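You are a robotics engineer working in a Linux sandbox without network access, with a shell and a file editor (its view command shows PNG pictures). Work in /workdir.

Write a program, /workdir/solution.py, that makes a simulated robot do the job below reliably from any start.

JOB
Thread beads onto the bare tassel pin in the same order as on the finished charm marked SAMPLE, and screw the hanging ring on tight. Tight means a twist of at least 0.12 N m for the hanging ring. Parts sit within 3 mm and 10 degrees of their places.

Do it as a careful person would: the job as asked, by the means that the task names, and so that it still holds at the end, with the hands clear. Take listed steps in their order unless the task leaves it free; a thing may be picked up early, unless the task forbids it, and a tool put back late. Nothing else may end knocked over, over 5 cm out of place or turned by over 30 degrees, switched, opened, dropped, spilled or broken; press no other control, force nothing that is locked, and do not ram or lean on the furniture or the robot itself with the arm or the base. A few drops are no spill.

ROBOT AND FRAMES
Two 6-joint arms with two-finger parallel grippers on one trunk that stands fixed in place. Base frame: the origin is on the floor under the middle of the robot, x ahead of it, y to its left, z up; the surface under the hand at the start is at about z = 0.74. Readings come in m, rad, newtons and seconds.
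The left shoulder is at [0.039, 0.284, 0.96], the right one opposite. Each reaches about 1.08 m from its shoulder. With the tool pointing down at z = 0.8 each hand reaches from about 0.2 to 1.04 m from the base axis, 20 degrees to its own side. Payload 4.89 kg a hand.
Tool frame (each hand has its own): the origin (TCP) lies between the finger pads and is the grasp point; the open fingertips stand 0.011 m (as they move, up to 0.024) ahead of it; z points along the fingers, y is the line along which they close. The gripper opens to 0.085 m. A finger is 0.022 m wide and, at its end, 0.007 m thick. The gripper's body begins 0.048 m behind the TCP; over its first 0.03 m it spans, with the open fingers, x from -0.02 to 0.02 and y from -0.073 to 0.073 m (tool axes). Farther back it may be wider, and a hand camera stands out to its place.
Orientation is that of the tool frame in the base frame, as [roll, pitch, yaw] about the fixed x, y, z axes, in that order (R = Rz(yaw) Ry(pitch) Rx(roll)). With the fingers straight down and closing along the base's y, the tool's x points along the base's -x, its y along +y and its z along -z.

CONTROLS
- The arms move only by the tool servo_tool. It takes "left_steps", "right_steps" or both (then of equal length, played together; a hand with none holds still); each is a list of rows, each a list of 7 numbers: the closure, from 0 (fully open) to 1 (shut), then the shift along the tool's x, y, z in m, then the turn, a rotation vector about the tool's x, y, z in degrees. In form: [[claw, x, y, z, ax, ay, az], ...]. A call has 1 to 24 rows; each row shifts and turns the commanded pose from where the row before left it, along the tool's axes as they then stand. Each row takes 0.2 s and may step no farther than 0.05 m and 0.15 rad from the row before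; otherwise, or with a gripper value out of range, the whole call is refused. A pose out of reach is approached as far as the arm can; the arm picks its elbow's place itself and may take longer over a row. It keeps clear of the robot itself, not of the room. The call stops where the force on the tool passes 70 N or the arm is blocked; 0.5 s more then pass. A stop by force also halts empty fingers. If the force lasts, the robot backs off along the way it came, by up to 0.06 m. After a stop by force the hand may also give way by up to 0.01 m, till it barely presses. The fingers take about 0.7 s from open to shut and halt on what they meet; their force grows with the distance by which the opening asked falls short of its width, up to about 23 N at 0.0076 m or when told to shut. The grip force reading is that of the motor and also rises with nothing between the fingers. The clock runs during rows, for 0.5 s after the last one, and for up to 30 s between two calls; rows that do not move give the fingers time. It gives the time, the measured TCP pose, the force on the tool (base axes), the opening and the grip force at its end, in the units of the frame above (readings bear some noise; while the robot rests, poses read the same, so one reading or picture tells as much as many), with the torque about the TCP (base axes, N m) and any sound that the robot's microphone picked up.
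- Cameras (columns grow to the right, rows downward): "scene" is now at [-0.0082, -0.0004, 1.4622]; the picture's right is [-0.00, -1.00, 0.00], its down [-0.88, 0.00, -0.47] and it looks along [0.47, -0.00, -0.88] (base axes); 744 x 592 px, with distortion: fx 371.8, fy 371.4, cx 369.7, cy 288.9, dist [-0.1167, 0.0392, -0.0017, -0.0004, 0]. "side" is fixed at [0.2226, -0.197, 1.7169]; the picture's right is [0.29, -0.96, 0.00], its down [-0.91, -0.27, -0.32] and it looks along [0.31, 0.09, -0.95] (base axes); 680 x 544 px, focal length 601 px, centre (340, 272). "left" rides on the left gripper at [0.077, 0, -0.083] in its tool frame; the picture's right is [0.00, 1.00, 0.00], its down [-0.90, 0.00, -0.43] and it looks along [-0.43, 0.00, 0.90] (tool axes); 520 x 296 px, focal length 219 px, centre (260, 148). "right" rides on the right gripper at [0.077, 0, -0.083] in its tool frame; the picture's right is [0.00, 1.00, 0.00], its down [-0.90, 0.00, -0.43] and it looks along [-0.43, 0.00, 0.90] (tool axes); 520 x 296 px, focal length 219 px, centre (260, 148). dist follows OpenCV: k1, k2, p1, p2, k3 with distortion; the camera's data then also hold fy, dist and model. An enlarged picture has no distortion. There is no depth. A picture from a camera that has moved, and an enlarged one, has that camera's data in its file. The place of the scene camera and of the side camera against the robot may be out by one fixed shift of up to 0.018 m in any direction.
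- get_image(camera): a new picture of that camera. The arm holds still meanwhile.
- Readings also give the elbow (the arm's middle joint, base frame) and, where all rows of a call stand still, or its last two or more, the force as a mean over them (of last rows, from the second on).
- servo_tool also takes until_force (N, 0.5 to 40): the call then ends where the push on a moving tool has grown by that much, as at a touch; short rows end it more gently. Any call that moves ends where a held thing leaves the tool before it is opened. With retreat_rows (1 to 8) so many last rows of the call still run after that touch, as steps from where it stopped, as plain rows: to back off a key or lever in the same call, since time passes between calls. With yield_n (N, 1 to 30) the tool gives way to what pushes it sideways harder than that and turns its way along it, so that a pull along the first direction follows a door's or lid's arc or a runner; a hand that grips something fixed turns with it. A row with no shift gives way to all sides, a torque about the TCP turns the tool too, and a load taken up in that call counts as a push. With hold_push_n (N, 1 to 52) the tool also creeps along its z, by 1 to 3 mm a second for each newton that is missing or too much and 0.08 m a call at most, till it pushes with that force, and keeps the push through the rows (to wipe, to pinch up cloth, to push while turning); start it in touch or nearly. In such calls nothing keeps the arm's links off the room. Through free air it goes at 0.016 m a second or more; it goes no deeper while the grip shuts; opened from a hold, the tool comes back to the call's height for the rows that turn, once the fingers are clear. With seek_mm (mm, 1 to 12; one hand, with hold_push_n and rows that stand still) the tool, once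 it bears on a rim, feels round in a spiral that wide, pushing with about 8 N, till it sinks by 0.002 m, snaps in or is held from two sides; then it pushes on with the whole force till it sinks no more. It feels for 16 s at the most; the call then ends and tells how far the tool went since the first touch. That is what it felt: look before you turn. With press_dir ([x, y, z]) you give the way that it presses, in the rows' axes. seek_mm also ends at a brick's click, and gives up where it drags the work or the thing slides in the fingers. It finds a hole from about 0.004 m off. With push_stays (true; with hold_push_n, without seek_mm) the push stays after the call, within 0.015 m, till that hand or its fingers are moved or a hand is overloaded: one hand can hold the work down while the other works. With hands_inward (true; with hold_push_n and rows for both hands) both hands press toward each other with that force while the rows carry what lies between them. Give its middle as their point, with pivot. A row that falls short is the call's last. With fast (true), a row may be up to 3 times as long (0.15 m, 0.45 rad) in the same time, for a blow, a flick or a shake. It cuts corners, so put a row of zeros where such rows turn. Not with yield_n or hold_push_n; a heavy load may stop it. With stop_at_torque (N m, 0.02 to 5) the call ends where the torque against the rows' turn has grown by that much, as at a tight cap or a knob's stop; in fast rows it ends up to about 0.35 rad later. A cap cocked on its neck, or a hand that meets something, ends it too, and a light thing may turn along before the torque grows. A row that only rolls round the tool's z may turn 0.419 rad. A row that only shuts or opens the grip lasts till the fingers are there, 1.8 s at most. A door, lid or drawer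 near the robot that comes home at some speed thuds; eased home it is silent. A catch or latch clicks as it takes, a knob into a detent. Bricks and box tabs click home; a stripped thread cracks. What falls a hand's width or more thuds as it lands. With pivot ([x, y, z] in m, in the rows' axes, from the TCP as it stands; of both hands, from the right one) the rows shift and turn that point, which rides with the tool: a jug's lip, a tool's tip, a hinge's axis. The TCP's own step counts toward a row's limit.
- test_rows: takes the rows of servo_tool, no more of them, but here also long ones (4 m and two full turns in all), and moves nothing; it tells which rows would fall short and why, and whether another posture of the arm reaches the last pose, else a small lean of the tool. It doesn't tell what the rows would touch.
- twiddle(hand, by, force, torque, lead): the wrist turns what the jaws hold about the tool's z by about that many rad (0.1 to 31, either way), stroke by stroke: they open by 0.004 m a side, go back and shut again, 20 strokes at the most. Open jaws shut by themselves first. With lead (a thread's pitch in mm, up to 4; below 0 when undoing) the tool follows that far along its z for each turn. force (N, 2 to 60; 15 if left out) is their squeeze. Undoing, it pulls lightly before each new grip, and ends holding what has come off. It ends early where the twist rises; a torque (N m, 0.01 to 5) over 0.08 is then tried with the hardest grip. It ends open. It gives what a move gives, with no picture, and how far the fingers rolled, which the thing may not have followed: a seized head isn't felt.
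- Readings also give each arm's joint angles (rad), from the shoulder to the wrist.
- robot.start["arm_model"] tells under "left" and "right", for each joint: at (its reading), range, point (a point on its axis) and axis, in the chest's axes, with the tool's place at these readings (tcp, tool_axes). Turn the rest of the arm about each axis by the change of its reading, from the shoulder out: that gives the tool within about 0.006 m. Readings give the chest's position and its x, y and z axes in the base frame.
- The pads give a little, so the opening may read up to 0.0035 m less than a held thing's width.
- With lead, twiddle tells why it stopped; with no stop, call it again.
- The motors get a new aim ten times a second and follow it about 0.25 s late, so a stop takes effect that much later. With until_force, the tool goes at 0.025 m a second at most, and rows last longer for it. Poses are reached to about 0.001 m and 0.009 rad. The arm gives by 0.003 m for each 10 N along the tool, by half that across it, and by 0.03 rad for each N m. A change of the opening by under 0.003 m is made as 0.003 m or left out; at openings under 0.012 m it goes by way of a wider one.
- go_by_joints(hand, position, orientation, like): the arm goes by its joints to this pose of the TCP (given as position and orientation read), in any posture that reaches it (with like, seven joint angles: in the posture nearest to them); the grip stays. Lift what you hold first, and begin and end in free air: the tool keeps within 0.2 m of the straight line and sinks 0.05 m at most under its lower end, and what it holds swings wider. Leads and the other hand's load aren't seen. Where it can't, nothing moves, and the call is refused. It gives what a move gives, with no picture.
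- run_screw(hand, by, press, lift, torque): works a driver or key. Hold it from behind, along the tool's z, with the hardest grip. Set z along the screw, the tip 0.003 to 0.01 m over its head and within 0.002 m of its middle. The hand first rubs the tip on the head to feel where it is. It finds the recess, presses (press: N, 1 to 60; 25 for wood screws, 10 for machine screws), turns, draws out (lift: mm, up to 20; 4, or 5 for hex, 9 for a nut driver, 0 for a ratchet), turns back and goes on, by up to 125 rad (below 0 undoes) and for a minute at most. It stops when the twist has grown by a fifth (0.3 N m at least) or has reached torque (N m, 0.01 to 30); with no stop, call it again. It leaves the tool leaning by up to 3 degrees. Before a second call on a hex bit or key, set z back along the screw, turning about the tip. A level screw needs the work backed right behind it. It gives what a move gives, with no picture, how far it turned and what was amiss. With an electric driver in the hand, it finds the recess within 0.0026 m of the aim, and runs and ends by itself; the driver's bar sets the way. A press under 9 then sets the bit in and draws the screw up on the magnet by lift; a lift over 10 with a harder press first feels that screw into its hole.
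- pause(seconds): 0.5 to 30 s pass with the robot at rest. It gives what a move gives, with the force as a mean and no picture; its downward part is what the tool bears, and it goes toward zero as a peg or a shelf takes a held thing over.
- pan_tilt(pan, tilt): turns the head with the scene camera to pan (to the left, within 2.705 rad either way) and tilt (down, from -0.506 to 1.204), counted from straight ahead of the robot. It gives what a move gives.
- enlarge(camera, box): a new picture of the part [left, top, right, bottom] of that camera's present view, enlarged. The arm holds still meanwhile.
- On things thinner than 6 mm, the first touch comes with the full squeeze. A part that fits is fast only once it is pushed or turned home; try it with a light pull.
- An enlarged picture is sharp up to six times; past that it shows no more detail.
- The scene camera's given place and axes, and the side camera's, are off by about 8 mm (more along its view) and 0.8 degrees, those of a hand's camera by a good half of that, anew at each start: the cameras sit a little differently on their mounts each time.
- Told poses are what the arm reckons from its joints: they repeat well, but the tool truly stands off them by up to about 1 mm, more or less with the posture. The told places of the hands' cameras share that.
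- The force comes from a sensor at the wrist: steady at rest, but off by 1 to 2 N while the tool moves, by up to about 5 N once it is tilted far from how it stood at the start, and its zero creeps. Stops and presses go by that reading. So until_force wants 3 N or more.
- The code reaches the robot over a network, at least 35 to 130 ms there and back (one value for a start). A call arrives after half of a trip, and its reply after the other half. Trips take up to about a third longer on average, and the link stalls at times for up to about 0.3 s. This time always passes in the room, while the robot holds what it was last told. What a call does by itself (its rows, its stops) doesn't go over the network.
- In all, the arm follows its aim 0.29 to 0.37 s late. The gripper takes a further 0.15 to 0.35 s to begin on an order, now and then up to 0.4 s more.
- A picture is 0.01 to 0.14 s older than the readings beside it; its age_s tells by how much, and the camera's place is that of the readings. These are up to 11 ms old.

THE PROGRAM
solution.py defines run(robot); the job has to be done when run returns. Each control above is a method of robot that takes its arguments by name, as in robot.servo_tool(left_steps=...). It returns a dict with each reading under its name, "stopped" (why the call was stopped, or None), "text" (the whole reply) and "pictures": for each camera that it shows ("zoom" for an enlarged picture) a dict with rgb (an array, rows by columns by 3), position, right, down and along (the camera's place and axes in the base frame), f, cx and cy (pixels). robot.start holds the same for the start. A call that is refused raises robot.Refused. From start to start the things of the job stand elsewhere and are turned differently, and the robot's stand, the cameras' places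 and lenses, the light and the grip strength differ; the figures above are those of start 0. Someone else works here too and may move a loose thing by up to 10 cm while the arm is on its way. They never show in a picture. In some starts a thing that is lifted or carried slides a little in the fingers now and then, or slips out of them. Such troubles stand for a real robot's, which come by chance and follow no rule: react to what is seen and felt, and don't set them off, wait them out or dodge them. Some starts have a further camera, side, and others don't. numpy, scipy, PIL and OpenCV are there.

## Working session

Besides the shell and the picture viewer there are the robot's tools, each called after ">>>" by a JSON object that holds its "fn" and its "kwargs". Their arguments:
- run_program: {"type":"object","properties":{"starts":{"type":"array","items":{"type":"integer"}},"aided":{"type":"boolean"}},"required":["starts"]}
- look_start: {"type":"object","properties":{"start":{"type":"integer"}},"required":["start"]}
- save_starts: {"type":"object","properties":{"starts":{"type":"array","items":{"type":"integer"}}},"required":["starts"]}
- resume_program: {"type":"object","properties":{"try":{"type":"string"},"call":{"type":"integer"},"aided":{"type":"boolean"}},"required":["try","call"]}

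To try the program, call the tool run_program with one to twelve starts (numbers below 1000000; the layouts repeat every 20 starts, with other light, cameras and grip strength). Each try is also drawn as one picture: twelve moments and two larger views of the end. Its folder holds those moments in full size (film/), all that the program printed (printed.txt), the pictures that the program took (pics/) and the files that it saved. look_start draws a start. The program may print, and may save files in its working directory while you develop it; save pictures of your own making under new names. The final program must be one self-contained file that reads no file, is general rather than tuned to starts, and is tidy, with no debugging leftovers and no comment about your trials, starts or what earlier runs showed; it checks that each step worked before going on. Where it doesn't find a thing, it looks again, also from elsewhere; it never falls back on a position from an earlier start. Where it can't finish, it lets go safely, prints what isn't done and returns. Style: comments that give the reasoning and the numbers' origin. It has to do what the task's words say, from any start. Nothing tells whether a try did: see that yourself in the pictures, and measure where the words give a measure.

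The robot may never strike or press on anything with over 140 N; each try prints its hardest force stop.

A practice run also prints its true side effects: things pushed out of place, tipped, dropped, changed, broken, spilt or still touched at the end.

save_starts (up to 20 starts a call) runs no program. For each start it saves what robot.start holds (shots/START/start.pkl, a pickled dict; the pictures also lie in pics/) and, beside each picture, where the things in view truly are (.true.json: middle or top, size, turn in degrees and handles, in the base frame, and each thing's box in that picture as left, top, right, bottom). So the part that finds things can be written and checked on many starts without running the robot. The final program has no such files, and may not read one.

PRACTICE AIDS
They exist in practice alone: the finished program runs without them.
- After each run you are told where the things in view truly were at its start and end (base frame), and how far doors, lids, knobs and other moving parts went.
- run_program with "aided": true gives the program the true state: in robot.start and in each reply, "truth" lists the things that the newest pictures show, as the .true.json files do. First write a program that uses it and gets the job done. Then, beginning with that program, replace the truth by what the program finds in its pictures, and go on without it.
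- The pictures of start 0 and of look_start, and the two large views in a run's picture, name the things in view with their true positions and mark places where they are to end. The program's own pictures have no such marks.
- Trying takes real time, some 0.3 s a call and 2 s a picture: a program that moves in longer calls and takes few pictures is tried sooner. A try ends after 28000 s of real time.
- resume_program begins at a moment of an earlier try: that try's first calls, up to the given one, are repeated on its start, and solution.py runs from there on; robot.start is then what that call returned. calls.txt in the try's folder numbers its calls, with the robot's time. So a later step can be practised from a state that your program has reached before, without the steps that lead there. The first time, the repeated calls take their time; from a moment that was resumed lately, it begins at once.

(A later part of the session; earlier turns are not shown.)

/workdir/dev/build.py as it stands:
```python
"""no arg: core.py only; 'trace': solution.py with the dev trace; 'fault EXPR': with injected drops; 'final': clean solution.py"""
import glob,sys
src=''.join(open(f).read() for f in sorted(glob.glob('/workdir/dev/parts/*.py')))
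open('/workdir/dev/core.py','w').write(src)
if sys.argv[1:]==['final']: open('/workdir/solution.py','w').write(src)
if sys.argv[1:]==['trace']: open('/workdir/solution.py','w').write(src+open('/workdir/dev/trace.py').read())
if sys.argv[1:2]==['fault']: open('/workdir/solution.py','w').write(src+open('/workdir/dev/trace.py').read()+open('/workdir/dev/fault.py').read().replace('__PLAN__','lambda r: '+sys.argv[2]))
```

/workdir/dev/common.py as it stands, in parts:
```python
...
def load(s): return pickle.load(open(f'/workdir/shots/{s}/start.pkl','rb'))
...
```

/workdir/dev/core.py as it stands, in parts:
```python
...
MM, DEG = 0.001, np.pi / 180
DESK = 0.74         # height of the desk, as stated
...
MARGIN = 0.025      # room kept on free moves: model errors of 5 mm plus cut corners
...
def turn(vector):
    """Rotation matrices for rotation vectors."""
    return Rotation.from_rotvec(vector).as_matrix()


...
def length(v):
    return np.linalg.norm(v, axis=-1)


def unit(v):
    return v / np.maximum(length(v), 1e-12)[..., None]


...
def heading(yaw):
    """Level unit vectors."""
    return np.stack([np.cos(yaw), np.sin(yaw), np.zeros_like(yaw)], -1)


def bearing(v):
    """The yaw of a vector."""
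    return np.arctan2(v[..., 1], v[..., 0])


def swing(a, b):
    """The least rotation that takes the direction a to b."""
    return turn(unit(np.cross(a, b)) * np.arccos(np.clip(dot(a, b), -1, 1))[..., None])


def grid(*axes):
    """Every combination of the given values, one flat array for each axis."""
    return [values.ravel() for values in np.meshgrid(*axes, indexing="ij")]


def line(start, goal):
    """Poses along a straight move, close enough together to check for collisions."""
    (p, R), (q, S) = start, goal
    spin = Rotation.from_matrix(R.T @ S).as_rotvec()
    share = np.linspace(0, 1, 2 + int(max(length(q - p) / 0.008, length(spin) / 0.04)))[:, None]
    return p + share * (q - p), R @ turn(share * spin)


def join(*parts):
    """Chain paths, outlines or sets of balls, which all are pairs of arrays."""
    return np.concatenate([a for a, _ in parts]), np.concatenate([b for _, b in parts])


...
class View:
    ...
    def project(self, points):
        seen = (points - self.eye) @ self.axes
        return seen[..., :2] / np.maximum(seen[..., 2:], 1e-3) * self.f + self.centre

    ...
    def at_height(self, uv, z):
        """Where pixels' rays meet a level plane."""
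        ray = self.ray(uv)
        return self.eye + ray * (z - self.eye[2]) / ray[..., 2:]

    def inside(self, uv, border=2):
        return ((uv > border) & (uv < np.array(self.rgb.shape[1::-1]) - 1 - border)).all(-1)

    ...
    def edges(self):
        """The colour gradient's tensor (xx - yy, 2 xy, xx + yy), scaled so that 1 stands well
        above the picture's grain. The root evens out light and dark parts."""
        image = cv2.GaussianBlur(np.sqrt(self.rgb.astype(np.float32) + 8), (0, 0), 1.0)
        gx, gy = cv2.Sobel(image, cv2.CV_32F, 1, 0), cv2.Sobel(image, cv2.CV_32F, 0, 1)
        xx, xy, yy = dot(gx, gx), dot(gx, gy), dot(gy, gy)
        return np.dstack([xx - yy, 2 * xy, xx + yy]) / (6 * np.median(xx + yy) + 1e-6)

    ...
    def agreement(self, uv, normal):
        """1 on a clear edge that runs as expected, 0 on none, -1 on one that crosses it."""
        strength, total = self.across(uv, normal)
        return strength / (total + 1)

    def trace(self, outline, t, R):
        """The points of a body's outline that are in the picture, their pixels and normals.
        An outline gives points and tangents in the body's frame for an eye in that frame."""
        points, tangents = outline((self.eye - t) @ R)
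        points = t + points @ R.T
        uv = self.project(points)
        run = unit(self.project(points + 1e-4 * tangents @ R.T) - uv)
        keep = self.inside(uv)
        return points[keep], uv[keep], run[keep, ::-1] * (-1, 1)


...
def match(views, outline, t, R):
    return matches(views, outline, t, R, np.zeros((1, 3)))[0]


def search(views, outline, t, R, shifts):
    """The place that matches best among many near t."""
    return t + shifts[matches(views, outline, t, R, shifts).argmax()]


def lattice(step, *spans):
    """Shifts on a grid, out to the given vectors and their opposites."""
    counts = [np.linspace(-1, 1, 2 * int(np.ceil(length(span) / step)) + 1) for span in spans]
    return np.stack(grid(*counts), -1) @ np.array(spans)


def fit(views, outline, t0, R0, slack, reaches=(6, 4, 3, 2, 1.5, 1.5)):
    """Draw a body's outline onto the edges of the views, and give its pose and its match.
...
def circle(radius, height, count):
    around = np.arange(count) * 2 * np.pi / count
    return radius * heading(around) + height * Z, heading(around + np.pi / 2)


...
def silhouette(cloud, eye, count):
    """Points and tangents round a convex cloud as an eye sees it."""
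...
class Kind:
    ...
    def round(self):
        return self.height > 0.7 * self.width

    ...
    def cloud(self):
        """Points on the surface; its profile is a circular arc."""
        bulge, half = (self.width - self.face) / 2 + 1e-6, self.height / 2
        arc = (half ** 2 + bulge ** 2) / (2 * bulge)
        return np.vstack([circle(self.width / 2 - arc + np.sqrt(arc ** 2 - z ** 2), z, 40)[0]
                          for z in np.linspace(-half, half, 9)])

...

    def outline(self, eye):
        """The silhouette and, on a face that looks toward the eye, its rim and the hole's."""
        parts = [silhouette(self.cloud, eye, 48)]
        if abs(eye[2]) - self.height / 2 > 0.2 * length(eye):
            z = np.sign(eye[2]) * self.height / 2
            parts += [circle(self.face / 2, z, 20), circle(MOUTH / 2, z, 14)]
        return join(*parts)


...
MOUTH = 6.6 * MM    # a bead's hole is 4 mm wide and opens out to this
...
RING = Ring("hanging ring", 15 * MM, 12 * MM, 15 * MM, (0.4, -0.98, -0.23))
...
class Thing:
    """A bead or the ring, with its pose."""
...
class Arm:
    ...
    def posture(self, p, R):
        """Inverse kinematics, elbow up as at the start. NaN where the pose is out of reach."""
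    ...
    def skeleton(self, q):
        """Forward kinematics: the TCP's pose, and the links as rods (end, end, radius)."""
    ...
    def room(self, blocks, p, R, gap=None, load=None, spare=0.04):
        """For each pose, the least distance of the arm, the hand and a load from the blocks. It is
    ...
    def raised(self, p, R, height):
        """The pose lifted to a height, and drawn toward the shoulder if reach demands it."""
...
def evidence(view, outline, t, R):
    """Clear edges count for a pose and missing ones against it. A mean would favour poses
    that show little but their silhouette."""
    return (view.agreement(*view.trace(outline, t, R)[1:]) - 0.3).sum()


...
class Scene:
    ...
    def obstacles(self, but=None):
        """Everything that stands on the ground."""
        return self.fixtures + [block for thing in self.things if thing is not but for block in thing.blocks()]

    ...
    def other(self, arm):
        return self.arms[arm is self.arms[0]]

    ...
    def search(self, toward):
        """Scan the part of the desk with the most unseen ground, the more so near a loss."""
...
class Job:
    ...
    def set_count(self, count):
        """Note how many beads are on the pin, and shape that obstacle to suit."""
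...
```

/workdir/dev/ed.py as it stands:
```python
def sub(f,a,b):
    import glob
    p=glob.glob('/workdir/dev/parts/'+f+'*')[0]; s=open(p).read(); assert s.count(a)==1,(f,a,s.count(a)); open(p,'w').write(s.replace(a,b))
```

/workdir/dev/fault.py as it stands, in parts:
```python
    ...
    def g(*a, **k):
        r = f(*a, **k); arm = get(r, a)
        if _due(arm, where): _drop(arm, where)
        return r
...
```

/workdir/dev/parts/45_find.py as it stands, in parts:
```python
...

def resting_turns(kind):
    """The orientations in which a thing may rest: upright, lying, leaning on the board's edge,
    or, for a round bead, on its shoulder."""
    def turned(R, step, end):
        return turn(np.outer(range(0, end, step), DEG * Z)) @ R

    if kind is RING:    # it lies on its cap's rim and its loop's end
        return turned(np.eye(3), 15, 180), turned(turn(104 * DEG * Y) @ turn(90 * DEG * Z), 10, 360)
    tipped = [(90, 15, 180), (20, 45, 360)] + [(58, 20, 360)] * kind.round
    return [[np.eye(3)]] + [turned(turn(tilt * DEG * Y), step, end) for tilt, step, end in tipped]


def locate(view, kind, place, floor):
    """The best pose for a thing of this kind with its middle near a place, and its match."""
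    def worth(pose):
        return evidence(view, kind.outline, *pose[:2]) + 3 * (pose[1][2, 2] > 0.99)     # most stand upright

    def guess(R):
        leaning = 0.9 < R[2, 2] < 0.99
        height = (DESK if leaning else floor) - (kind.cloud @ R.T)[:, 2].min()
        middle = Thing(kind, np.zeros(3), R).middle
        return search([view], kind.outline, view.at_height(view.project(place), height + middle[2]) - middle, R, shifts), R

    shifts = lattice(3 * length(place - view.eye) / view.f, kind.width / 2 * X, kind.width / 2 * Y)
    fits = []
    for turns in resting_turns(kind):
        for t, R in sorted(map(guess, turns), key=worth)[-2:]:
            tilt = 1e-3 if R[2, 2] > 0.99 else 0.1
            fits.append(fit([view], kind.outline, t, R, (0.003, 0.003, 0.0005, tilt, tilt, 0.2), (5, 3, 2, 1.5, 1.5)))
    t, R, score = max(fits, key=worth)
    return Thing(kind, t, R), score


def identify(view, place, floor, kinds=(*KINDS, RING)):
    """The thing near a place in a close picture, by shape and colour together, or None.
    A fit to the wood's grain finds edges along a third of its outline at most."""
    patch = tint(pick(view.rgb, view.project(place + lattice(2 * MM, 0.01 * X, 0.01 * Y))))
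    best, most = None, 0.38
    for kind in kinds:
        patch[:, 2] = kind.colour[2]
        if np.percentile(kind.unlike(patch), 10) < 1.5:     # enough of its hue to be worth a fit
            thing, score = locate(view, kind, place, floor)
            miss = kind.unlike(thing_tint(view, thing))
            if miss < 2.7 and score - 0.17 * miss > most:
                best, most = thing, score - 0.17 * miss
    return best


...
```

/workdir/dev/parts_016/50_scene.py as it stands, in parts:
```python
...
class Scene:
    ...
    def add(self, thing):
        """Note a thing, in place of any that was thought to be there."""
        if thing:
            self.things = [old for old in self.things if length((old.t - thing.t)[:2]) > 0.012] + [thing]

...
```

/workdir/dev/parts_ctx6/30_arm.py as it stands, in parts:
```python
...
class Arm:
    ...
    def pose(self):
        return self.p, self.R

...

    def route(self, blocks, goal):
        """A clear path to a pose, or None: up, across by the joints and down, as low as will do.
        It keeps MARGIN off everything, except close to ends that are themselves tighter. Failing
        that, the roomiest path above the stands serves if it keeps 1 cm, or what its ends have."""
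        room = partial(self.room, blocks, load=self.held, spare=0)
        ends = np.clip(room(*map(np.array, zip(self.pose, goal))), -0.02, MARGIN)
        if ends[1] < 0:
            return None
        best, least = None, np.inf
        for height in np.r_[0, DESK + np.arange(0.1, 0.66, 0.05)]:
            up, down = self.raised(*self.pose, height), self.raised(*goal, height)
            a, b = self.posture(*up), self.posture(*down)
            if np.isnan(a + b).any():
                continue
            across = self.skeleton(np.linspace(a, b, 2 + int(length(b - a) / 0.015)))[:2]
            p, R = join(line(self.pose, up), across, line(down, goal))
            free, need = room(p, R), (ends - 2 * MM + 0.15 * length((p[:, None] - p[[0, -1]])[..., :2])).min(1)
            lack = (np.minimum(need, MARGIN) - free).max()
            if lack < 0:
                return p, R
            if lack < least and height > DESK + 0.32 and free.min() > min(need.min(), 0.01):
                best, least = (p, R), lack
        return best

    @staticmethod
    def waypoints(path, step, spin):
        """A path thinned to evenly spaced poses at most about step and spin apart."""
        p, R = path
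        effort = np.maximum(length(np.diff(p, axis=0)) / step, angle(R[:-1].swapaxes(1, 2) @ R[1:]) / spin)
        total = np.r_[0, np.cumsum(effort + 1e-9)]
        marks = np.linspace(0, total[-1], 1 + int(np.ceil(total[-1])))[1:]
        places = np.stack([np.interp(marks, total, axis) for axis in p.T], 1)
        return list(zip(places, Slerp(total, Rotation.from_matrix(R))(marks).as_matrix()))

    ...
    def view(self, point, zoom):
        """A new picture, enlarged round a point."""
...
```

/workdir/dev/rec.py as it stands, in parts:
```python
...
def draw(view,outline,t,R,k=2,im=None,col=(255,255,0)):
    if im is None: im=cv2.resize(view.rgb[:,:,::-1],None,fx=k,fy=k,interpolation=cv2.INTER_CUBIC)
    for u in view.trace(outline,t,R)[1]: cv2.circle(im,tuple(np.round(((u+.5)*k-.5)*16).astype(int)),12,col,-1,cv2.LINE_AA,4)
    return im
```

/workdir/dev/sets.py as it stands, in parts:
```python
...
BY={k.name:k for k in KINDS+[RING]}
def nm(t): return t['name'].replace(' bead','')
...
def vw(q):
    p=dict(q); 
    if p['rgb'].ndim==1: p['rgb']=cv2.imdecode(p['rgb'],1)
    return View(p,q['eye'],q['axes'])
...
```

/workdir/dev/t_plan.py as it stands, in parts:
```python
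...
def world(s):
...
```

```bash
cd /workdir/runs && awk '/grip rose/{f=1} f' 025_start142/trace.txt | grep -v "identify None" | cut -c1-180 | head -130; cat ../dev/see.py
```

```text
[231 t=255] == grip rose quartz left lean 0 way 1.0 open 12.0 [0.0, 0.0, 16.2] [-0.6, 0.9, 1.2, 0.0, 0.0, 0.8]
[231 t=255] fingers 36.0 34.7 z 816.7 F [-0.1 -0.2  0.5] Tz 0.02
[235 t=263] fingers 0 23.1 z 772.5 F [-0.4  0.   0.1] Tz 0.0
[236 t=263] held rose quartz [1.0, -0.0, 16.3] moved [0.7, -0.2, -0.0] turned [ 0.4  2.2 -0. ] 0.77
[236 t=263]    inspect True tilt 2/0 err [0.5, 1.0, 0.2]
[239 t=267] STOP stopped in row 9 (left hand): the held thing left the tool; the commanded pose is now the measured one
[239 t=267] SOUND heard: thud
[239 t=267] TROUBLE in follow Trouble('the left arm was stopped: stopped in row 9 (left hand): the held thing left the tool; the commanded pose is now the measured one')
[239 t=267] fingers 0 0.0 z 1035.8 F [0.5 0.2 0.1] Tz 0.02
[240 t=269] fingers 36.0 36.0 z 1035.8 F [-0.5  0.   0.2] Tz 0.02
[244 t=271] identify green jade [454.0, 104.0, 750.0] tilt 0/0 err [-0.4, 1.2, 0.0]
[245 t=271] identify rose quartz [684.0, -108.0, 750.0] tilt 57/99 err [-0.3, 0.4, 1.0]
[246 t=275] fingers 36.0 36.0 z 1369.8 F [ 0.8 -0.4  0.1] Tz -0.01
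[254 t=284] identify rose quartz [681.7, -107.6, 752.0] tilt 83/99 err [-0.0, -0.4, 1.1]
[254 t=284] == grip rose quartz right lean 40 way 0.77 open 12.0 [-3.0, -0.0, 18.3] [0.1, 0.9, 1.3, -0.4, 0.6, 0.9]
[255 t=292] fingers 34.0 32.6 z 794.7 F [ 4.5 -0.8 -2.7] Tz 0.39
[259 t=299] fingers 0 20.4 z 767.9 F [ 2.7 -0.3 -1.7] Tz 0.18
[260 t=299] held rose quartz [-3.1, 0.5, 18.0] moved [-0.1, 0.6, -0.1] turned [0.1 0.  0.1] 0.73
[260 t=299]    inspect True tilt 83/90 err [0.5, 0.8, 0.1]
[261 t=301] PIN NOT SIGHTED
[261 t=301] PIN NOT SIGHTED
[261 t=301] PIN NOT SIGHTED
[261 t=301] PIN NOT SIGHTED
[261 t=301] TROUBLE in put_on Trouble('the rose quartz could not be put over the tip as it was held')
[262 t=302] fingers 0 20.4 z 802.5 F [ 2.7 -0.5 -3.3] Tz 0.14
[270 t=318] STOP stopped in row 14 (right hand): the force on the tool changed by as much as was asked; the commanded pose now 
[271 t=319] fingers 34.0 33.7 z 767.0 F [ 5.2 -0.5 -1.9] Tz 0.43
[272 t=321] set down [505.3, -47.0, 812.0]
[273 t=323] fingers 36.0 36.4 z 812.1 F [ 4.6 -0.7 -2.4] Tz 0.37
[277 t=328] identify rose quartz [510.0, -38.0, 751.4] tilt 19/81 err [-1.0, 1.1, 0.8]
[277 t=328] fingers 36.0 36.4 z 809.9 F [-0.6 -0.1  0.4] Tz 0.02
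[281 t=332] identify rose quartz [507.0, -36.9, 751.8] tilt 86/81 err [-1.0, 0.7, 1.0]
[281 t=332] == grip rose quartz right lean 10 way 0.98 open 12.0 [-0.0, 0.0, 16.2] [0.5, 0.6, 2.0, 0.1, -0.1, 1.0]
[281 t=332] fingers 36.0 36.4 z 813.2 F [0.4 0.3 0.1] Tz 0.0
[285 t=340] fingers 0 22.1 z 768.3 F [0.4 0.  0.6] Tz -0.01
[286 t=340] held rose quartz [0.7, -0.1, 16.4] moved [0.4, 0.2, -0.1] turned [-0.1 -7.1 -2.6] 0.73
[286 t=340]    inspect True tilt 79/81 err [-1.3, 1.1, 1.0]
[287 t=342] PIN NOT SIGHTED
[287 t=342] PIN NOT SIGHTED
[287 t=342] PIN NOT SIGHTED
[287 t=342] PIN NOT SIGHTED
[287 t=342] TROUBLE in put_on Trouble('the rose quartz could not be put over the tip as it was held')
[288 t=343] fingers 0 22.1 z 811.9 F [ 0.1 -0.4 -0.6] Tz -0.03
[293 t=354] STOP stopped in row 15 (right hand): the force on the tool changed by as much as was asked; the commanded pose now 
[294 t=356] fingers 36.0 36.0 z 768.1 F [0.6 0.1 0.2] Tz -0.01
[295 t=357] set down [507.2, -37.3, 813.4]
[295 t=357] fingers 36.0 36.0 z 813.4 F [ 0.7 -0.6  0.2] Tz -0.01
[299 t=360] identify rose quartz [509.7, -37.5, 751.8] tilt 23/81 err [-1.1, -0.3, 0.8]
[299 t=360] fingers 36.0 36.0 z 806.9 F [ 2.2 -0.3  0.1] Tz 0.01
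[303 t=366] identify rose quartz [509.9, -37.3, 751.8] tilt 83/81 err [-0.5, 0.7, 1.1]
[303 t=366] == grip rose quartz right lean 0 way 1.0 open 12.0 [0.0, 0.0, 16.3] [0.5, 0.6, 1.9, 0.0, 0.0, 1.4]
[304 t=373] fingers 34.0 32.6 z 812.4 F [ 0.2 -0.1 -0.1] Tz -0.01
[308 t=380] fingers 0 24.1 z 768.1 F [ 0.2  0.  -0.1] Tz -0.02
[309 t=381] fingers 34.0 34.3 z 768.1 F [0.3 0.1 0. ] Tz -0.01
[310 t=383] TROUBLE in pick_up Trouble('the fingers got no proper hold of the rose quartz')
[311 t=385] fingers 36.0 34.3 z 812.8 F [ 0.4  0.1 -0.8] Tz -0.03
[315 t=388] identify rose quartz [510.5, -36.3, 752.1] tilt 23/81 err [-1.0, 0.1, 0.8]
[316 t=392] fingers 36.0 34.3 z 807.3 F [ 2.3 -0.5  0.1] Tz 0.03
[320 t=395] identify rose quartz [510.0, -36.9, 751.8] tilt 83/81 err [-0.3, 1.2, 1.0]
[320 t=395] == grip rose quartz right lean 0 way 1.0 open 12.0 [0.0, 0.0, 16.3] [0.5, 0.6, 1.9, 0.0, 0.0, 1.9]
[320 t=395] fingers 34.0 34.3 z 812.4 F [ 0.1 -0.1 -0.2] Tz -0.02
[324 t=407] fingers 0 20.1 z 768.4 F [ 0.4 -0.7 -0.3] Tz -0.03
[325 t=407] held rose quartz [-0.3, 0.0, 16.4] moved [-0.1, -0.0, -0.0] turned [-0.1 -0.1  0.1] 0.79
[325 t=407]    inspect True tilt 83/92 err [-0.3, 1.1, 1.0]
[326 t=409] PIN NOT SIGHTED
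[326 t=409] PIN NOT SIGHTED
[326 t=409] PIN NOT SIGHTED
[326 t=409] PIN NOT SIGHTED
[326 t=409] TROUBLE in put_on Trouble('the rose quartz could not be put over the tip as it was held')
[327 t=410] fingers 0 20.1 z 813.6 F [ 0.5 -0.3 -0.7] Tz -0.04
[332 t=425] STOP stopped in row 15 (right hand): the force on the tool changed by as much as was asked; the commanded pose now 
[333 t=426] fingers 34.0 33.7 z 768.3 F [ 0.3  0.1 -0.1] Tz -0.02
[334 t=428] set down [510.1, -38.3, 813.2]
[335 t=431] fingers 36.0 36.4 z 813.0 F [ 0.4  0.4 -0.7] Tz -0.03
[339 t=434] identify rose quartz [510.2, -38.1, 752.0] tilt 22/99 err [-1.4, 0.2, 0.8]
[339 t=434] fingers 36.0 36.4 z 811.0 F [ 1.1 -0.2  0. ] Tz -0.01
[344 t=441] identify rose quartz [507.6, -36.8, 751.8] tilt 86/99 err [0.3, 1.0, 1.0]
[344 t=441] == grip rose quartz right lean 0 way 1.0 open 12.0 [0.0, 0.0, 16.3] [0.5, 0.6, 1.9, 0.0, 0.0, 2.6]
[345 t=448] fingers 34.0 33.7 z 812.9 F [0.1 0.1 0.1] Tz 0.0
[349 t=455] fingers 0 24.1 z 768.5 F [-0.2 -0.4 -0.4] Tz -0.01
[350 t=456] fingers 34.0 34.3 z 768.6 F [ 0.2 -0.5 -0.8] Tz -0.01
[351 t=458] TROUBLE in pick_up Trouble('the fingers got no proper hold of the rose quartz')
[352 t=460] fingers 36.0 34.3 z 812.9 F [ 0.3  0.  -0.6] Tz -0.02
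[356 t=465] identify rose quartz [509.3, -36.0, 752.0] tilt 20/99 err [-1.6, 0.3, 0.7]
[357 t=468] fingers 36.0 34.3 z 806.4 F [ 1.9 -0.5  0.4] Tz 0.02
[361 t=472] identify rose quartz [507.4, -36.7, 751.7] tilt 84/99 err [-0.4, -0.2, 1.0]
[361 t=472] == grip rose quartz right lean 0 way 1.0 open 12.0 [0.0, 0.0, 16.3] [0.5, 0.6, 1.9, 0.0, 0.0, -0.5]
[361 t=472] fingers 34.0 34.3 z 813.2 F [ 0.5  0.  -0.5] Tz -0.01
[365 t=484] fingers 0 23.5 z 768.5 F [ 0.3 -0.1 -0.3] Tz 0.0
[366 t=484] held rose quartz [0.8, 0.0, 16.5] moved [0.6, 0.8, 0.0] turned [-0.4 -4.   0.3] 0.78
[366 t=484]    inspect True tilt 82/97 err [-0.3, -0.3, 1.0]
[367 t=486] PIN NOT SIGHTED
[367 t=486] PIN NOT SIGHTED
[367 t=486] PIN NOT SIGHTED
[367 t=486] PIN NOT SIGHTED
[367 t=486] TROUBLE in put_on Trouble('the rose quartz could not be put over the tip as it was held')
[368 t=487] fingers 0 23.5 z 813.3 F [ 0.3 -0.3 -0.7] Tz -0.02
[374 t=498] STOP stopped in row 14 (right hand): the force on the tool changed by as much as was asked; the commanded pose now 
[375 t=499] fingers 34.0 34.3 z 768.1 F [ 0.  -0.4 -0.2] Tz -0.01
[376 t=501] set down [510.4, -37.4, 813.7]
[377 t=503] fingers 36.0 34.3 z 813.6 F [ 0.1  0.1 -0.7] Tz -0.03
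[381 t=507] identify rose quartz [510.3, -38.0, 751.6] tilt 21/99 err [-2.2, 0.4, 0.7]
[381 t=507] fingers 36.0 37.1 z 806.0 F [ 1.6 -0.3  0.3] Tz -0.01
[385 t=513] identify rose quartz [508.8, -36.6, 751.7] tilt 86/99 err [-0.3, -1.0, 1.1]
[385 t=513] == grip rose quartz right lean 0 way 1.0 open 12.0 [0.0, 0.0, 16.3] [0.5, 0.6, 1.9, 0.0, 0.0, -0.9]
[386 t=521] fingers 34.0 34.3 z 812.8 F [ 0.3  0.1 -0.3] Tz -0.01
[390 t=527] fingers 0 20.1 z 768.2 F [ 0.3  0.  -0.8] Tz -0.01
[391 t=527] held rose quartz [0.2, 0.0, 16.1] moved [0.0, -0.3, -0.0] turned [-0.1  4.  -0. ] 0.9
[391 t=527]    inspect True tilt 85/90 err [-0.1, -1.0, 1.1]
[392 t=529] PIN NOT SIGHTED
[392 t=529] PIN NOT SIGHTED
[392 t=529] PIN NOT SIGHTED
[392 t=529] PIN NOT SIGHTED
[392 t=529] TROUBLE in put_on Trouble('the rose quartz could not be put over the tip as it was held')
[393 t=530] fingers 0 20.1 z 813.1 F [ 0.1  0.4 -0.4] Tz -0.03
[398 t=540] STOP stopped in row 15 (right hand): the force on the tool changed by as much as was asked; the commanded pose now 
[399 t=542] fingers 34.0 33.7 z 768.3 F [ 0.3  0.3 -0.5] Tz 0.0
[400 t=543] set down [511.1, -37.5, 813.0]
[401 t=546] fingers 36.0 36.4 z 813.0 F [ 0.1  0.5 -0.8] Tz -0.02
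[405 t=549] identify rose quartz [510.7, -37.4, 752.2] tilt 82/81 err [-1.6, 0.4, 1.1]
[405 t=549] == grip rose quartz right lean 30 way 0.87 open 12.0 [3.0, -0.0, 16.2] [0.6, 0.6, 2.1, 0.4, -0.4, 0.8]
[405 t=549] fingers 36.0 36.4 z 810.1 F [1.7 0.1 0.2] Tz -0.01
[409 t=558] fingers 0 22.1 z 767.5 F [ 1.1 -0.9  0.2] Tz 0.03
[410 t=558] held rose quartz [5.3, 0.1, 14.8] moved [1.6, 0.0, -0.9] turned [0.4 0.6 0.6] 0.66
[410 t=558]    inspect True tilt 81/81 err [-3.4, 0.8, 1.1]
[413 t=563] STOP stopped in row 15 (right hand): the held thing left the tool; the commanded pose is now the measured one
[413 t=563] SOUND heard: thud
[413 t=563] TROUBLE in follow Trouble('the right arm was stopped: stopped in row 15 (right hand): the held thing left the tool; the commanded pose is now the measured one')
[413 t=563] fingers 0 0.0 z 1016.3 F [ 2.   0.1 -0.5] Tz 0.02
[414 t=565] fingers 36.0 36.0 z 1016.3 F [ 2.5 -0.1 -0.5] Tz 0.05
"""see.py run:n ... -> v.png of these pictures with a fresh identify"""
import sys; sys.path.insert(0,'/workdir/dev')
from sets import *; from common import tile
ims=[]
for a in sys.argv[1:]:
    run,n=a.split(':'); L=pickle.load(open(f'/workdir/runs/{run}/log.pkl','rb'))
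    q=[e for e in L if e['tag']=='view' and e['n']==int(n)][0]; v=vw(q)
    im=cv2.resize(v.rgb[:,:,::-1],None,fx=2,fy=2,interpolation=cv2.INTER_CUBIC)
    if q['point'][2]<.78:
        r=identify(v,q['point'],DESK)
        if r: draw(v,r.kind.outline,r.t,r.R,2,im); a+=' '+r.kind.name+str(thing_tint(v,r).round(2))
    cv2.circle(im,tuple((v.project(q['point'])*2).astype(int)),4,(0,0,255),-1)
    im=cv2.resize(im,(520,296),interpolation=cv2.INTER_AREA); cv2.putText(im,a,(3,12),0,.45,(0,255,0)); ims.append(im)
cv2.imwrite('/workdir/dev/v.png',tile(ims,3))
```

```bash
cd /workdir/dev && python see.py 025_start142:277 025_start142:281 025_start142:299 025_start142:339 025_start142:245 025_start142:405 025_start137:374 025_start137:394 025_start137:424 025_start137:439 025_start137:440 025_start137:544
```

```text
(no output)
```

View /workdir/dev/v.png

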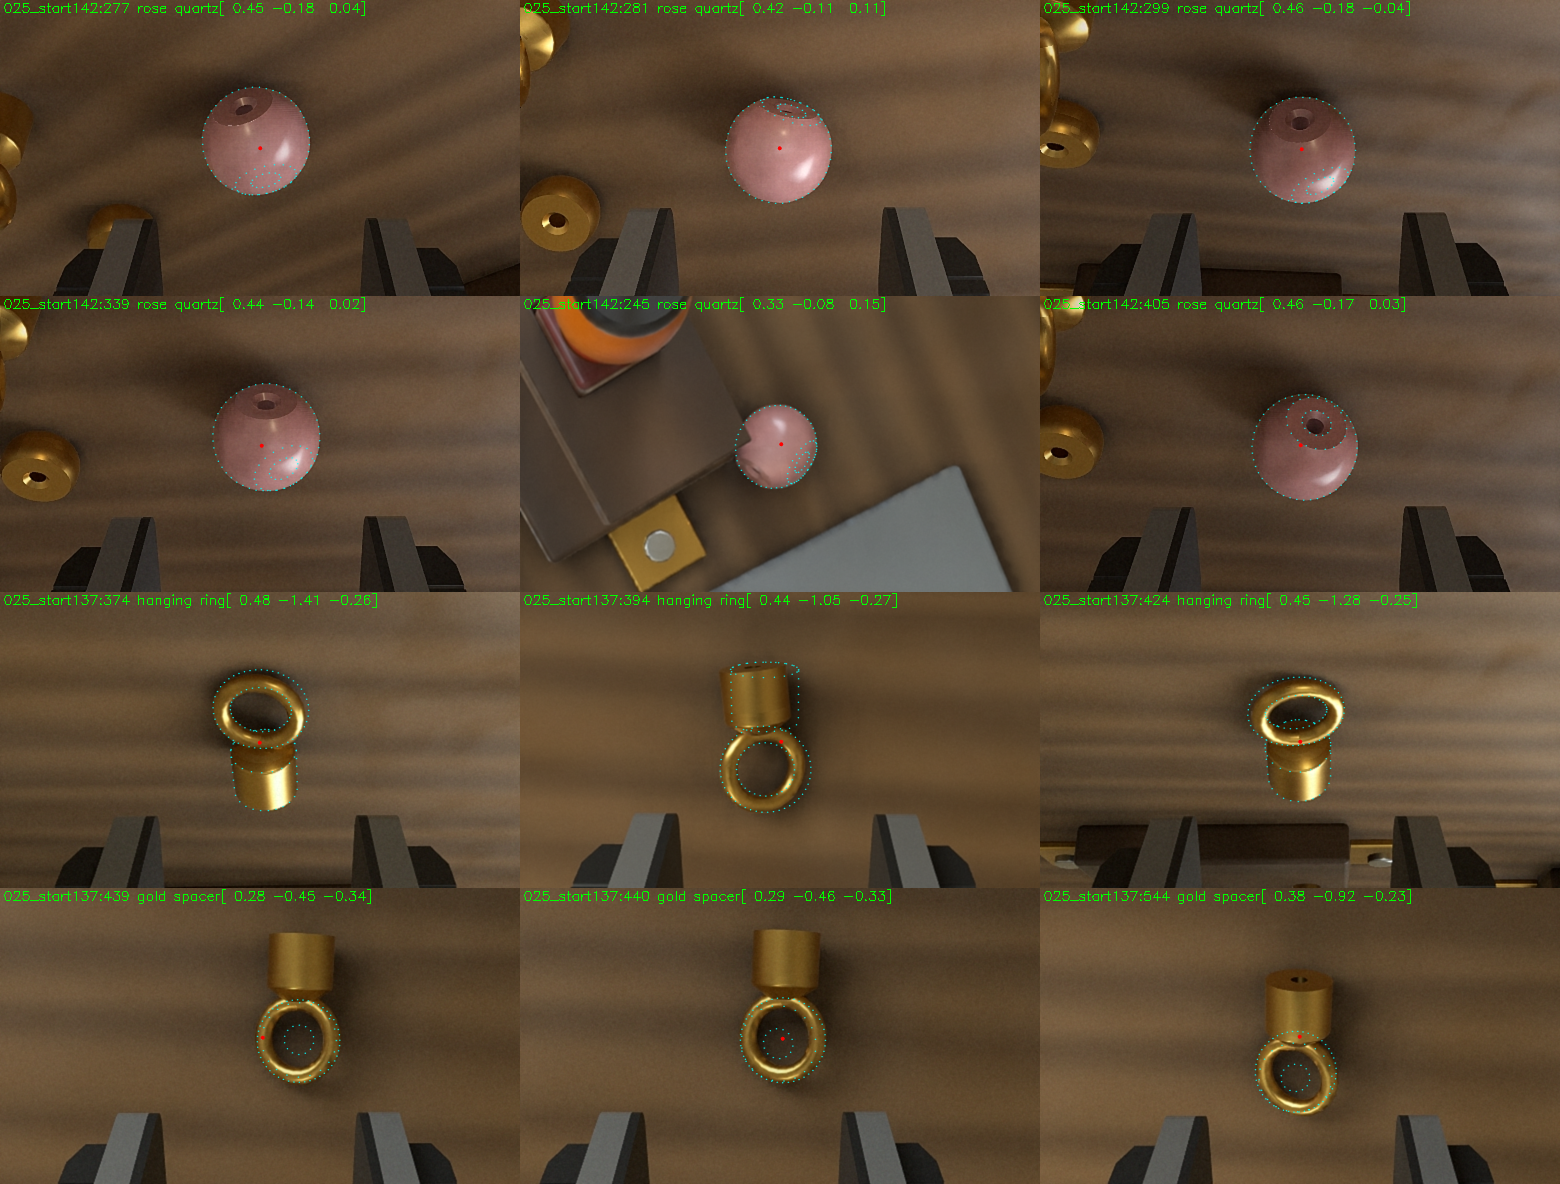

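```bash
cd /workdir/dev && python sets.py '019*' '02*' && cat > /tmp/l.py <<'E'
import sys; sys.path.insert(0,'/workdir/dev')
from sets import *
close,held=pickle.load(open('/tmp/sets.pkl','rb'))
C=Counter(); seen=set()
for q,_ in close:
    for t in q['truth']:
        if nm(t) in BY and t['centre'][2]<.78 and 3<t['tilt']<177:
            key=(nm(t),round(t['centre'][0],2),round(t['centre'][1],2),t['tilt'])
            if key not in seen: seen.add(key); C[nm(t),t['tilt'],t['centre'][2]]+=1; last=t if 'ring' in t['name'] else locals().get('last')
for k in sorted(C): print(k,C[k])
print(last)
E
python /tmp/l.py; grep -h "left the tool" ../runs/0*/trace.txt | grep STOP | wc -l; grep -B12 "STOP.*left the tool" ../runs/0*/trace.txt | grep "== grip" | cut -c1-90
```

```text
1425 1139 577
('black disc', 19, 0.748) 1
('hanging ring', 98, 0.746) 3
('hanging ring', 104, 0.746) 11
('long amber', 85, 0.752) 2
('long amber', 95, 0.752) 2
('red barrel', 85, 0.75) 1
('red barrel', 95, 0.75) 1
('rose quartz', 51, 0.751) 1
('rose quartz', 81, 0.751) 1
('rose quartz', 99, 0.751) 3
('white disc', 23, 0.748) 1
{'name': 'hanging ring', 'centre': [0.527, -0.087, 0.746], 'size': [0.02, 0.015, 0.035], 'yaw': -97.0, 'tilt': 98, 'foot_top_z': [0.733, 0.759]}
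8
../runs/020_start105/trace.txt-[222 t=277] == grip gold spacer left lean 20 way 0.94 open 
../runs/020_start110/trace.txt-[200 t=245] == grip green jade right lean 60 way 0.5 open 1
../runs/020_start110/trace.txt-[208 t=255] == grip green jade right lean 60 way 0.5 open 1
../runs/020_start115/trace.txt-[43 t=29] == grip gold spacer right lean 0 way 1.0 open 12.
../runs/022_start142/trace.txt-[147 t=170] == grip black disc left lean 0 way 1.0 open 12.
../runs/022_start142/trace.txt-[198 t=223] == grip rose quartz left lean 0 way 1.0 open 12
../runs/025_start142/trace.txt-[50 t=36] == grip gold spacer right lean 0 way 1.0 open 12.
../runs/025_start142/trace.txt-[231 t=255] == grip rose quartz left lean 0 way 1.0 open 12
../runs/025_start142/trace.txt-[405 t=549] == grip rose quartz right lean 30 way 0.87 open
```

```bash
cd /workdir/dev && cat > /tmp/r.py <<'E'
import sys; sys.path.insert(0,'/workdir/dev')
from sets import *
close,held=pickle.load(open('/tmp/sets.pkl','rb'))
for q,_ in close:
    T=[t for t in q['truth'] if 'ring' in t['name'] and t['centre'][2]<.78 and t['tilt']>80 and length((np.array(t['centre'])-q['point'])[:2])<.02]
    if not T: continue
    T=T[0]; v=vw(q); best=[]
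    for roll in range(-60,61,15):
      for yaw in range(0,360,10):
        R=turn(yaw*DEG*Z)@turn(T['tilt']*DEG*Y)@turn((90+roll)*DEG*Z)
        t=np.array(T['centre'])-R[:,2]*.0112; t[2]=DESK-(RING.cloud@R.T)[:,2].min()
        t=search([v],RING.outline,t,R,lattice(.7*MM,2*MM*X,2*MM*Y)); best.append((evidence(v,RING.outline,t,R),t,R))
    best.sort(key=lambda b:-b[0])
    F=[fit([v],RING.outline,t,R,(.003,.003,.002,.2,.2,.2),(5,3,2,1.5,1.5)) for _,t,R in best[:4]]
    t,R,s=max(F,key=lambda f:evidence(v,RING.outline,*f[:2]))
    print(q['run'],q['n'],T['tilt'],'tilt',round(np.degrees(np.arccos(R[2,2]))),'roll',round(np.degrees(np.arcsin(R[2,0]))),'z',round(t[2]*1e3,1),'score',round(s,2),'yaw',T['yaw'],round(np.degrees(bearing(R[:,2]))))
E
python /tmp/r.py
```

```text
021_start125 292 104 tilt 105 roll 13 z 747.9 score 0.78 yaw 146.0 59
021_start125 298 104 tilt 104 roll 7 z 749.0 score 0.69 yaw 146.0 57
021_start129 343 104 tilt 104 roll 18 z 748.3 score 0.82 yaw 136.0 -131
021_start129 351 104 tilt 103 roll -3 z 748.6 score 0.8 yaw 136.0 -133
021_start129 359 104 tilt 103 roll -3 z 748.7 score 0.81 yaw 136.0 -133
021_start129 367 104 tilt 104 roll 16 z 748.3 score 0.8 yaw 136.0 -131
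021_start129 375 104 tilt 104 roll 17 z 748.2 score 0.82 yaw 136.0 -131
021_start129 383 104 tilt 103 roll -3 z 748.6 score 0.8 yaw 136.0 -133
021_start129 391 104 tilt 104 roll 15 z 748.2 score 0.82 yaw 136.0 -131
021_start129 399 104 tilt 104 roll 17 z 748.3 score 0.81 yaw 136.0 -131
021_start129 407 104 tilt 103 roll 1 z 748.7 score 0.81 yaw 136.0 -132
022_start136 498 104 tilt 104 roll -12 z 748.2 score 0.83 yaw 168.0 -104
022_start136 506 104 tilt 104 roll -9 z 748.0 score 0.81 yaw 168.0 -104
022_start137 188 104 tilt 103 roll -15 z 748.6 score 0.83 yaw 42.0 -50
022_start137 320 104 tilt 104 roll -14 z 747.1 score 0.8 yaw 42.0 -49
022_start137 337 104 tilt 104 roll -10 z 747.3 score 0.8 yaw 57.0 -35
022_start137 354 104 tilt 103 roll 12 z 748.1 score 0.83 yaw 64.0 -23
022_start137 370 104 tilt 104 roll -11 z 747.0 score 0.81 yaw 61.0 -31
022_start137 384 104 tilt 104 roll 12 z 748.0 score 0.72 yaw -128.0 -36
022_start137 385 104 tilt 104 roll 8 z 746.8 score 0.73 yaw -128.0 -36
022_start137 388 104 tilt 104 roll 10 z 747.0 score 0.72 yaw -128.0 -36
022_start137 398 104 tilt 104 roll 10 z 747.6 score 0.8 yaw -128.0 -36
022_start137 414 104 tilt 104 roll -11 z 747.0 score 0.78 yaw -130.0 -41
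022_start137 430 98 tilt 98 roll -26 z 746.5 score 0.83 yaw -124.0 -38
022_start137 446 104 tilt 104 roll -7 z 747.3 score 0.79 yaw -121.0 -33
022_start137 462 104 tilt 104 roll -10 z 746.6 score 0.8 yaw -113.0 -25
025_start137 344 104 tilt 103 roll -13 z 748.4 score 0.76 yaw 164.0 72
025_start137 345 104 tilt 103 roll 1 z 748.1 score 0.74 yaw 164.0 71
025_start137 350 104 tilt 105 roll -14 z 747.5 score 0.77 yaw 164.0 72
025_start137 374 104 tilt 103 roll -8 z 747.6 score 0.79 yaw -86.0 -179
025_start137 394 98 tilt 98 roll -30 z 746.9 score 0.82 yaw -80.0 -173
025_start137 417 104 tilt 103 roll -11 z 748.6 score 0.85 yaw -94.0 178
025_start137 424 104 tilt 104 roll 10 z 747.7 score 0.78 yaw -94.0 178
025_start137 439 98 tilt 96 roll 29 z 747.8 score 0.77 yaw -97.0 176
025_start137 440 98 tilt 97 roll -24 z 748.8 score 0.72 yaw -97.0 178
025_start137 441 98 tilt 96 roll 28 z 748.1 score 0.73 yaw -97.0 177
025_start137 442 98 tilt 97 roll -28 z 748.3 score 0.7 yaw -97.0 178
025_start137 450 98 tilt 96 roll 27 z 748.2 score 0.81 yaw -97.0 176
025_start137 526 98 tilt 100 roll 29 z 748.1 score 0.81 yaw -97.0 177
025_start137 531 98 tilt 97 roll 23 z 747.4 score 0.72 yaw -97.0 176
025_start137 540 98 tilt 97 roll 31 z 748.3 score 0.8 yaw -97.0 177
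025_start137 544 98 tilt 98 roll 30 z 746.6 score 0.74 yaw -97.0 177
025_start137 545 98 tilt 98 roll 31 z 746.4 score 0.74 yaw -97.0 177
025_start137 553 98 tilt 97 roll 22 z 748.0 score 0.8 yaw -97.0 176
025_start137 570 98 tilt 96 roll 14 z 748.5 score 0.81 yaw -97.0 176
025_start137 626 98 tilt 100 roll 27 z 748.3 score 0.78 yaw -97.0 177
025_start137 633 98 tilt 98 roll 24 z 747.9 score 0.7 yaw -97.0 176
```

```bash
cd /workdir/dev && cat > /tmp/rt.py <<'E'
import sys; sys.path.insert(0,'/workdir/dev')
from t_plan import *
job,T=world(19); sc=job.scene; job.set_count(6)
L=pickle.load(open('/workdir/runs/025_start139/log.pkl','rb')); q=[e for e in L if e['tag']=='view'][-1]
arm=sc.arms[0]; arm.p,arm.R,arm.gap=q['p'],q['R'],q['gap']; print(arm.posture(*arm.pose).round(2))
blocks=sc.ground+sc.obstacles()+sc.other(arm).blocks(); goal=arm.skeleton(sc.PARK)[:2]
for height in np.r_[0, DESK + np.arange(0.1, 0.66, 0.05)]:
    up, down = arm.raised(*arm.pose, height), arm.raised(*goal, height)
    a, b = arm.posture(*up), arm.posture(*down)
    across = arm.skeleton(np.linspace(a, b, 2 + int(length(b - a) / 0.015)))[:2]
    p, R = join(line(arm.pose, up), across, line(down, goal))
    f=arm.room(blocks,p,R,spare=0); g=arm.room(sc.ground+sc.obstacles(),p,R,spare=0); print(round(height,2),f[0].round(3),f.min().round(3),g.min().round(3),f.argmin(),len(f))
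E
python /tmp/rt.py
```

```text
[-0.93  0.55  1.27  0.13  0.83 -1.39]
0.0 0.05 0.016 0.05 17 147
0.84 0.05 0.016 0.05 17 147
0.89 0.05 0.016 0.05 17 147
0.94 0.05 0.016 0.05 17 147
0.99 0.05 0.016 0.05 17 147
1.04 0.05 0.016 0.05 17 147
1.09 0.05 0.006 0.05 16 148
1.14 0.05 -0.029 0.05 17 155
1.19 0.05 -0.045 0.05 14 162
1.24 0.05 -0.045 0.05 13 170
1.29 0.05 -0.045 0.048 13 180
1.34 0.05 -0.045 0.043 13 197
1.39 0.05 -0.045 0.044 13 203
```

```bash
cd /workdir/dev && python - <<'E'
from ed import sub
# ---- routes
s=open('parts/30_arm.py').read()
a=s.index('    def route(self, blocks, goal):'); b=s.index('    @staticmethod\n    def waypoints')
s=s[:a]+'''    def paths(self, goal):
        """Ways to a pose: up, across by the joints and down, first ever higher, then with the
        three big joints bowed out to either side."""
        bows = np.stack(grid(*[(0, -0.4, 0.4)] * 3, *[[0]] * 3), -1)
        for bow in bows[np.argsort(length(bows), kind="stable")]:
            for height in (0, DESK + 0.35) if bow.any() else (0, *DESK + np.arange(0.1, 0.66, 0.05)):
                up, down = self.raised(*self.pose, height), self.raised(*goal, height)
                a, b = self.posture(*up), self.posture(*down)
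                if not np.isnan(a + b).any():
                    share = np.linspace(0, 1, 2 + int((length(b - a) + 2 * length(bow)) / 0.015))[:, None]
                    across = self.skeleton(a + share * (b - a) + np.sin(np.pi * share) * bow)[:2]
                    yield join(line(self.pose, up), across, line(down, goal))

    def route(self, blocks, goal):
        """The first path to a pose that keeps MARGIN off everything, except close to ends that are
        themselves tighter. Failing that, the roomiest serves if it keeps 1 cm; else there is None."""
        room = partial(self.room, blocks, load=self.held, spare=0)
        ends = np.clip(room(*map(np.array, zip(self.pose, goal))), -0.02, MARGIN)
        best, least = None, np.inf
        for p, R in self.paths(goal) if ends[1] > 0 else ():
            free, need = room(p, R), (ends - 2 * MM + 0.15 * length((p[:, None] - p[[0, -1]])[..., :2])).min(1)
            lack = (np.minimum(need, MARGIN) - free).max()
            if lack < 0:
                return p, R
            if lack < least and free.min() > min(need.min(), 0.01):
                best, least = (p, R), lack
        return best

'''+s[b:]
open('parts/30_arm.py','w').write(s)

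# ---- pictures: normals for any array of points
sub('20','''        points = t + points @ R.T
        uv = self.project(points)
        run = unit(self.project(points + 1e-4 * tangents @ R.T) - uv)
        keep = self.inside(uv)
        return points[keep], uv[keep], run[keep, ::-1] * (-1, 1)
''','''        points = t + points @ R.T
        uv, normal = self.draw(points, tangents @ R.T)
        keep = self.inside(uv)
        return points[keep], uv[keep], normal[keep]
''')
sub('20','''    def trace(self, outline, t, R):''','''    def draw(self, points, tangents):
        """The pixels of points on edges, and the edges' normals there."""
        uv = self.project(points)
        return uv, unit(self.project(points + 1e-4 * tangents) - uv)[..., ::-1] * (-1, 1)

    def trace(self, outline, t, R):''')
sub('25','''    def outline(self, eye):
        """The silhouette and, on a face that looks toward the eye, its rim and the hole's."""
        parts = [silhouette(self.cloud, eye, 48)]
        if abs(eye[2]) - self.height / 2 > 0.2 * length(eye):
            z = np.sign(eye[2]) * self.height / 2
            parts += [circle(self.face / 2, z, 20), circle(MOUTH / 2, z, 14)]
        return join(*parts)
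''','''    def rims(self, side):
        """The rim of the top (+1) or bottom (-1) face, and that of the hole in it."""
        return join(circle(self.face / 2, side * self.height / 2, 20), circle(MOUTH / 2, side * self.height / 2, 14))

    def outline(self, eye):
        """The silhouette, and the rims of a face that looks toward the eye."""
        shown = abs(eye[2]) - self.height / 2 > 0.2 * length(eye)
        return join(silhouette(self.cloud, eye, 48), *[self.rims(np.sign(eye[2]))] * bool(shown))
''')
s=open('parts/45_find.py').read()
a=s.index('def resting_turns(kind):'); b=s.index('def identify(')
s=s[:a]+'''def resting_turns(kind):
    """The orientations in which a thing may rest, in groups. A bead stands, lies, or leans on the
    board's edge. The ring stands, or lies on its cap's rim and its loop, rolled less or more."""
    def turned(tilt, rolls, step, end):
        yaw, roll = grid(np.arange(0, end, step) * DEG, np.multiply(rolls, DEG))
        return turn(yaw[:, None] * Z) @ turn(tilt * DEG * Y) @ turn(roll[:, None] * Z)

    if kind is RING:
        return turned(0, [0], 15, 180), turned(104, (78, 102), 10, 360), turned(98, (60, 120), 10, 360)
    return turned(0, [0], 1, 1), turned(90, [0], 15, 180), turned(20, [0], 45, 360)


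def faced(view, kind, t):
    """The orientation that lays a bead's face on the clearest edges. A round bead may rest any
    way up, and its silhouette tells little of that."""
    tilt, yaw = grid(np.arange(0, 70, 3) * DEG, np.arange(0, 360, 3) * DEG)
    R = swing(Z, unit(view.eye - t)) @ turn(tilt[:, None] * heading(yaw))
    points, tangents = (part @ R.swapaxes(1, 2) for part in kind.rims(1))
    return R[view.agreement(*view.draw(t + points, tangents)).sum(1).argmax()]


def locate(view, kind, place, floor):
    """The best pose for a thing of this kind that covers a place, and its match."""
    def worth(pose):
        return evidence(view, kind.outline, *pose[:2]) + 3 * (pose[1][2, 2] > 0.99)     # most stand upright

    def resting(R, sight):
        """The place of a thing at rest that is seen in line with a point."""
        leaning = 0.9 < abs(R[2, 2]) < 0.99 and not kind.round
        height = (DESK if leaning else floor) - (kind.cloud @ R.T)[:, 2].min()
        middle = Thing(kind, np.zeros(3), R).middle
        return view.at_height(view.project(sight), height + middle[2]) - middle

    def guess(R):
        along, step = heading(bearing(R[:, 2])), 3 * length(place - view.eye) / view.f
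        far = kind.width / 2 + 4 * MM * (kind is RING)
        shifts = lattice(step, far * along, kind.width / 2 * np.cross(Z, along))
        return search([view], kind.outline, resting(R, place), R, shifts), R

    def refined(t, R):
        tilt = 1e-3 if R[2, 2] > 0.999 else 0.1
        return fit([view], kind.outline, t, R, (0.003, 0.003, 0.0005, tilt, tilt, 0.2), (5, 3, 2, 1.5, 1.5))

    fits = [refined(*pose) for turns in resting_turns(kind) for pose in sorted(map(guess, turns), key=worth)[-2:]]
    if kind.round:
        t = max(fits, key=worth)[0]
        R = faced(view, kind, t)
        fits.append(refined(resting(R, t), R))
    t, R, score = max(fits, key=worth)
    return Thing(kind, t, R), score


'''+s[b:]
open('parts/45_find.py','w').write(s)
sub('25','return self.height > 0.7 * self.width','return self is not RING and self.height > 0.7 * self.width')
E
python build.py; python /tmp/rt.py >/dev/null; cat >> /tmp/rt.py <<'E'
import time; t0=time.time(); path=arm.route(blocks,goal); print(time.time()-t0, arm.room(blocks,*path,spare=0).min(), len(path[0]))
E
python /tmp/rt.py | tail -1; python see.py 025_start142:277 025_start142:281 025_start142:299 025_start142:339 025_start142:245 025_start142:405 025_start137:374 025_start137:394 025_start137:424 025_start137:439 025_start137:440 025_start137:544
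```

```text
0.9163408279418945 0.04986790251580861 200
```

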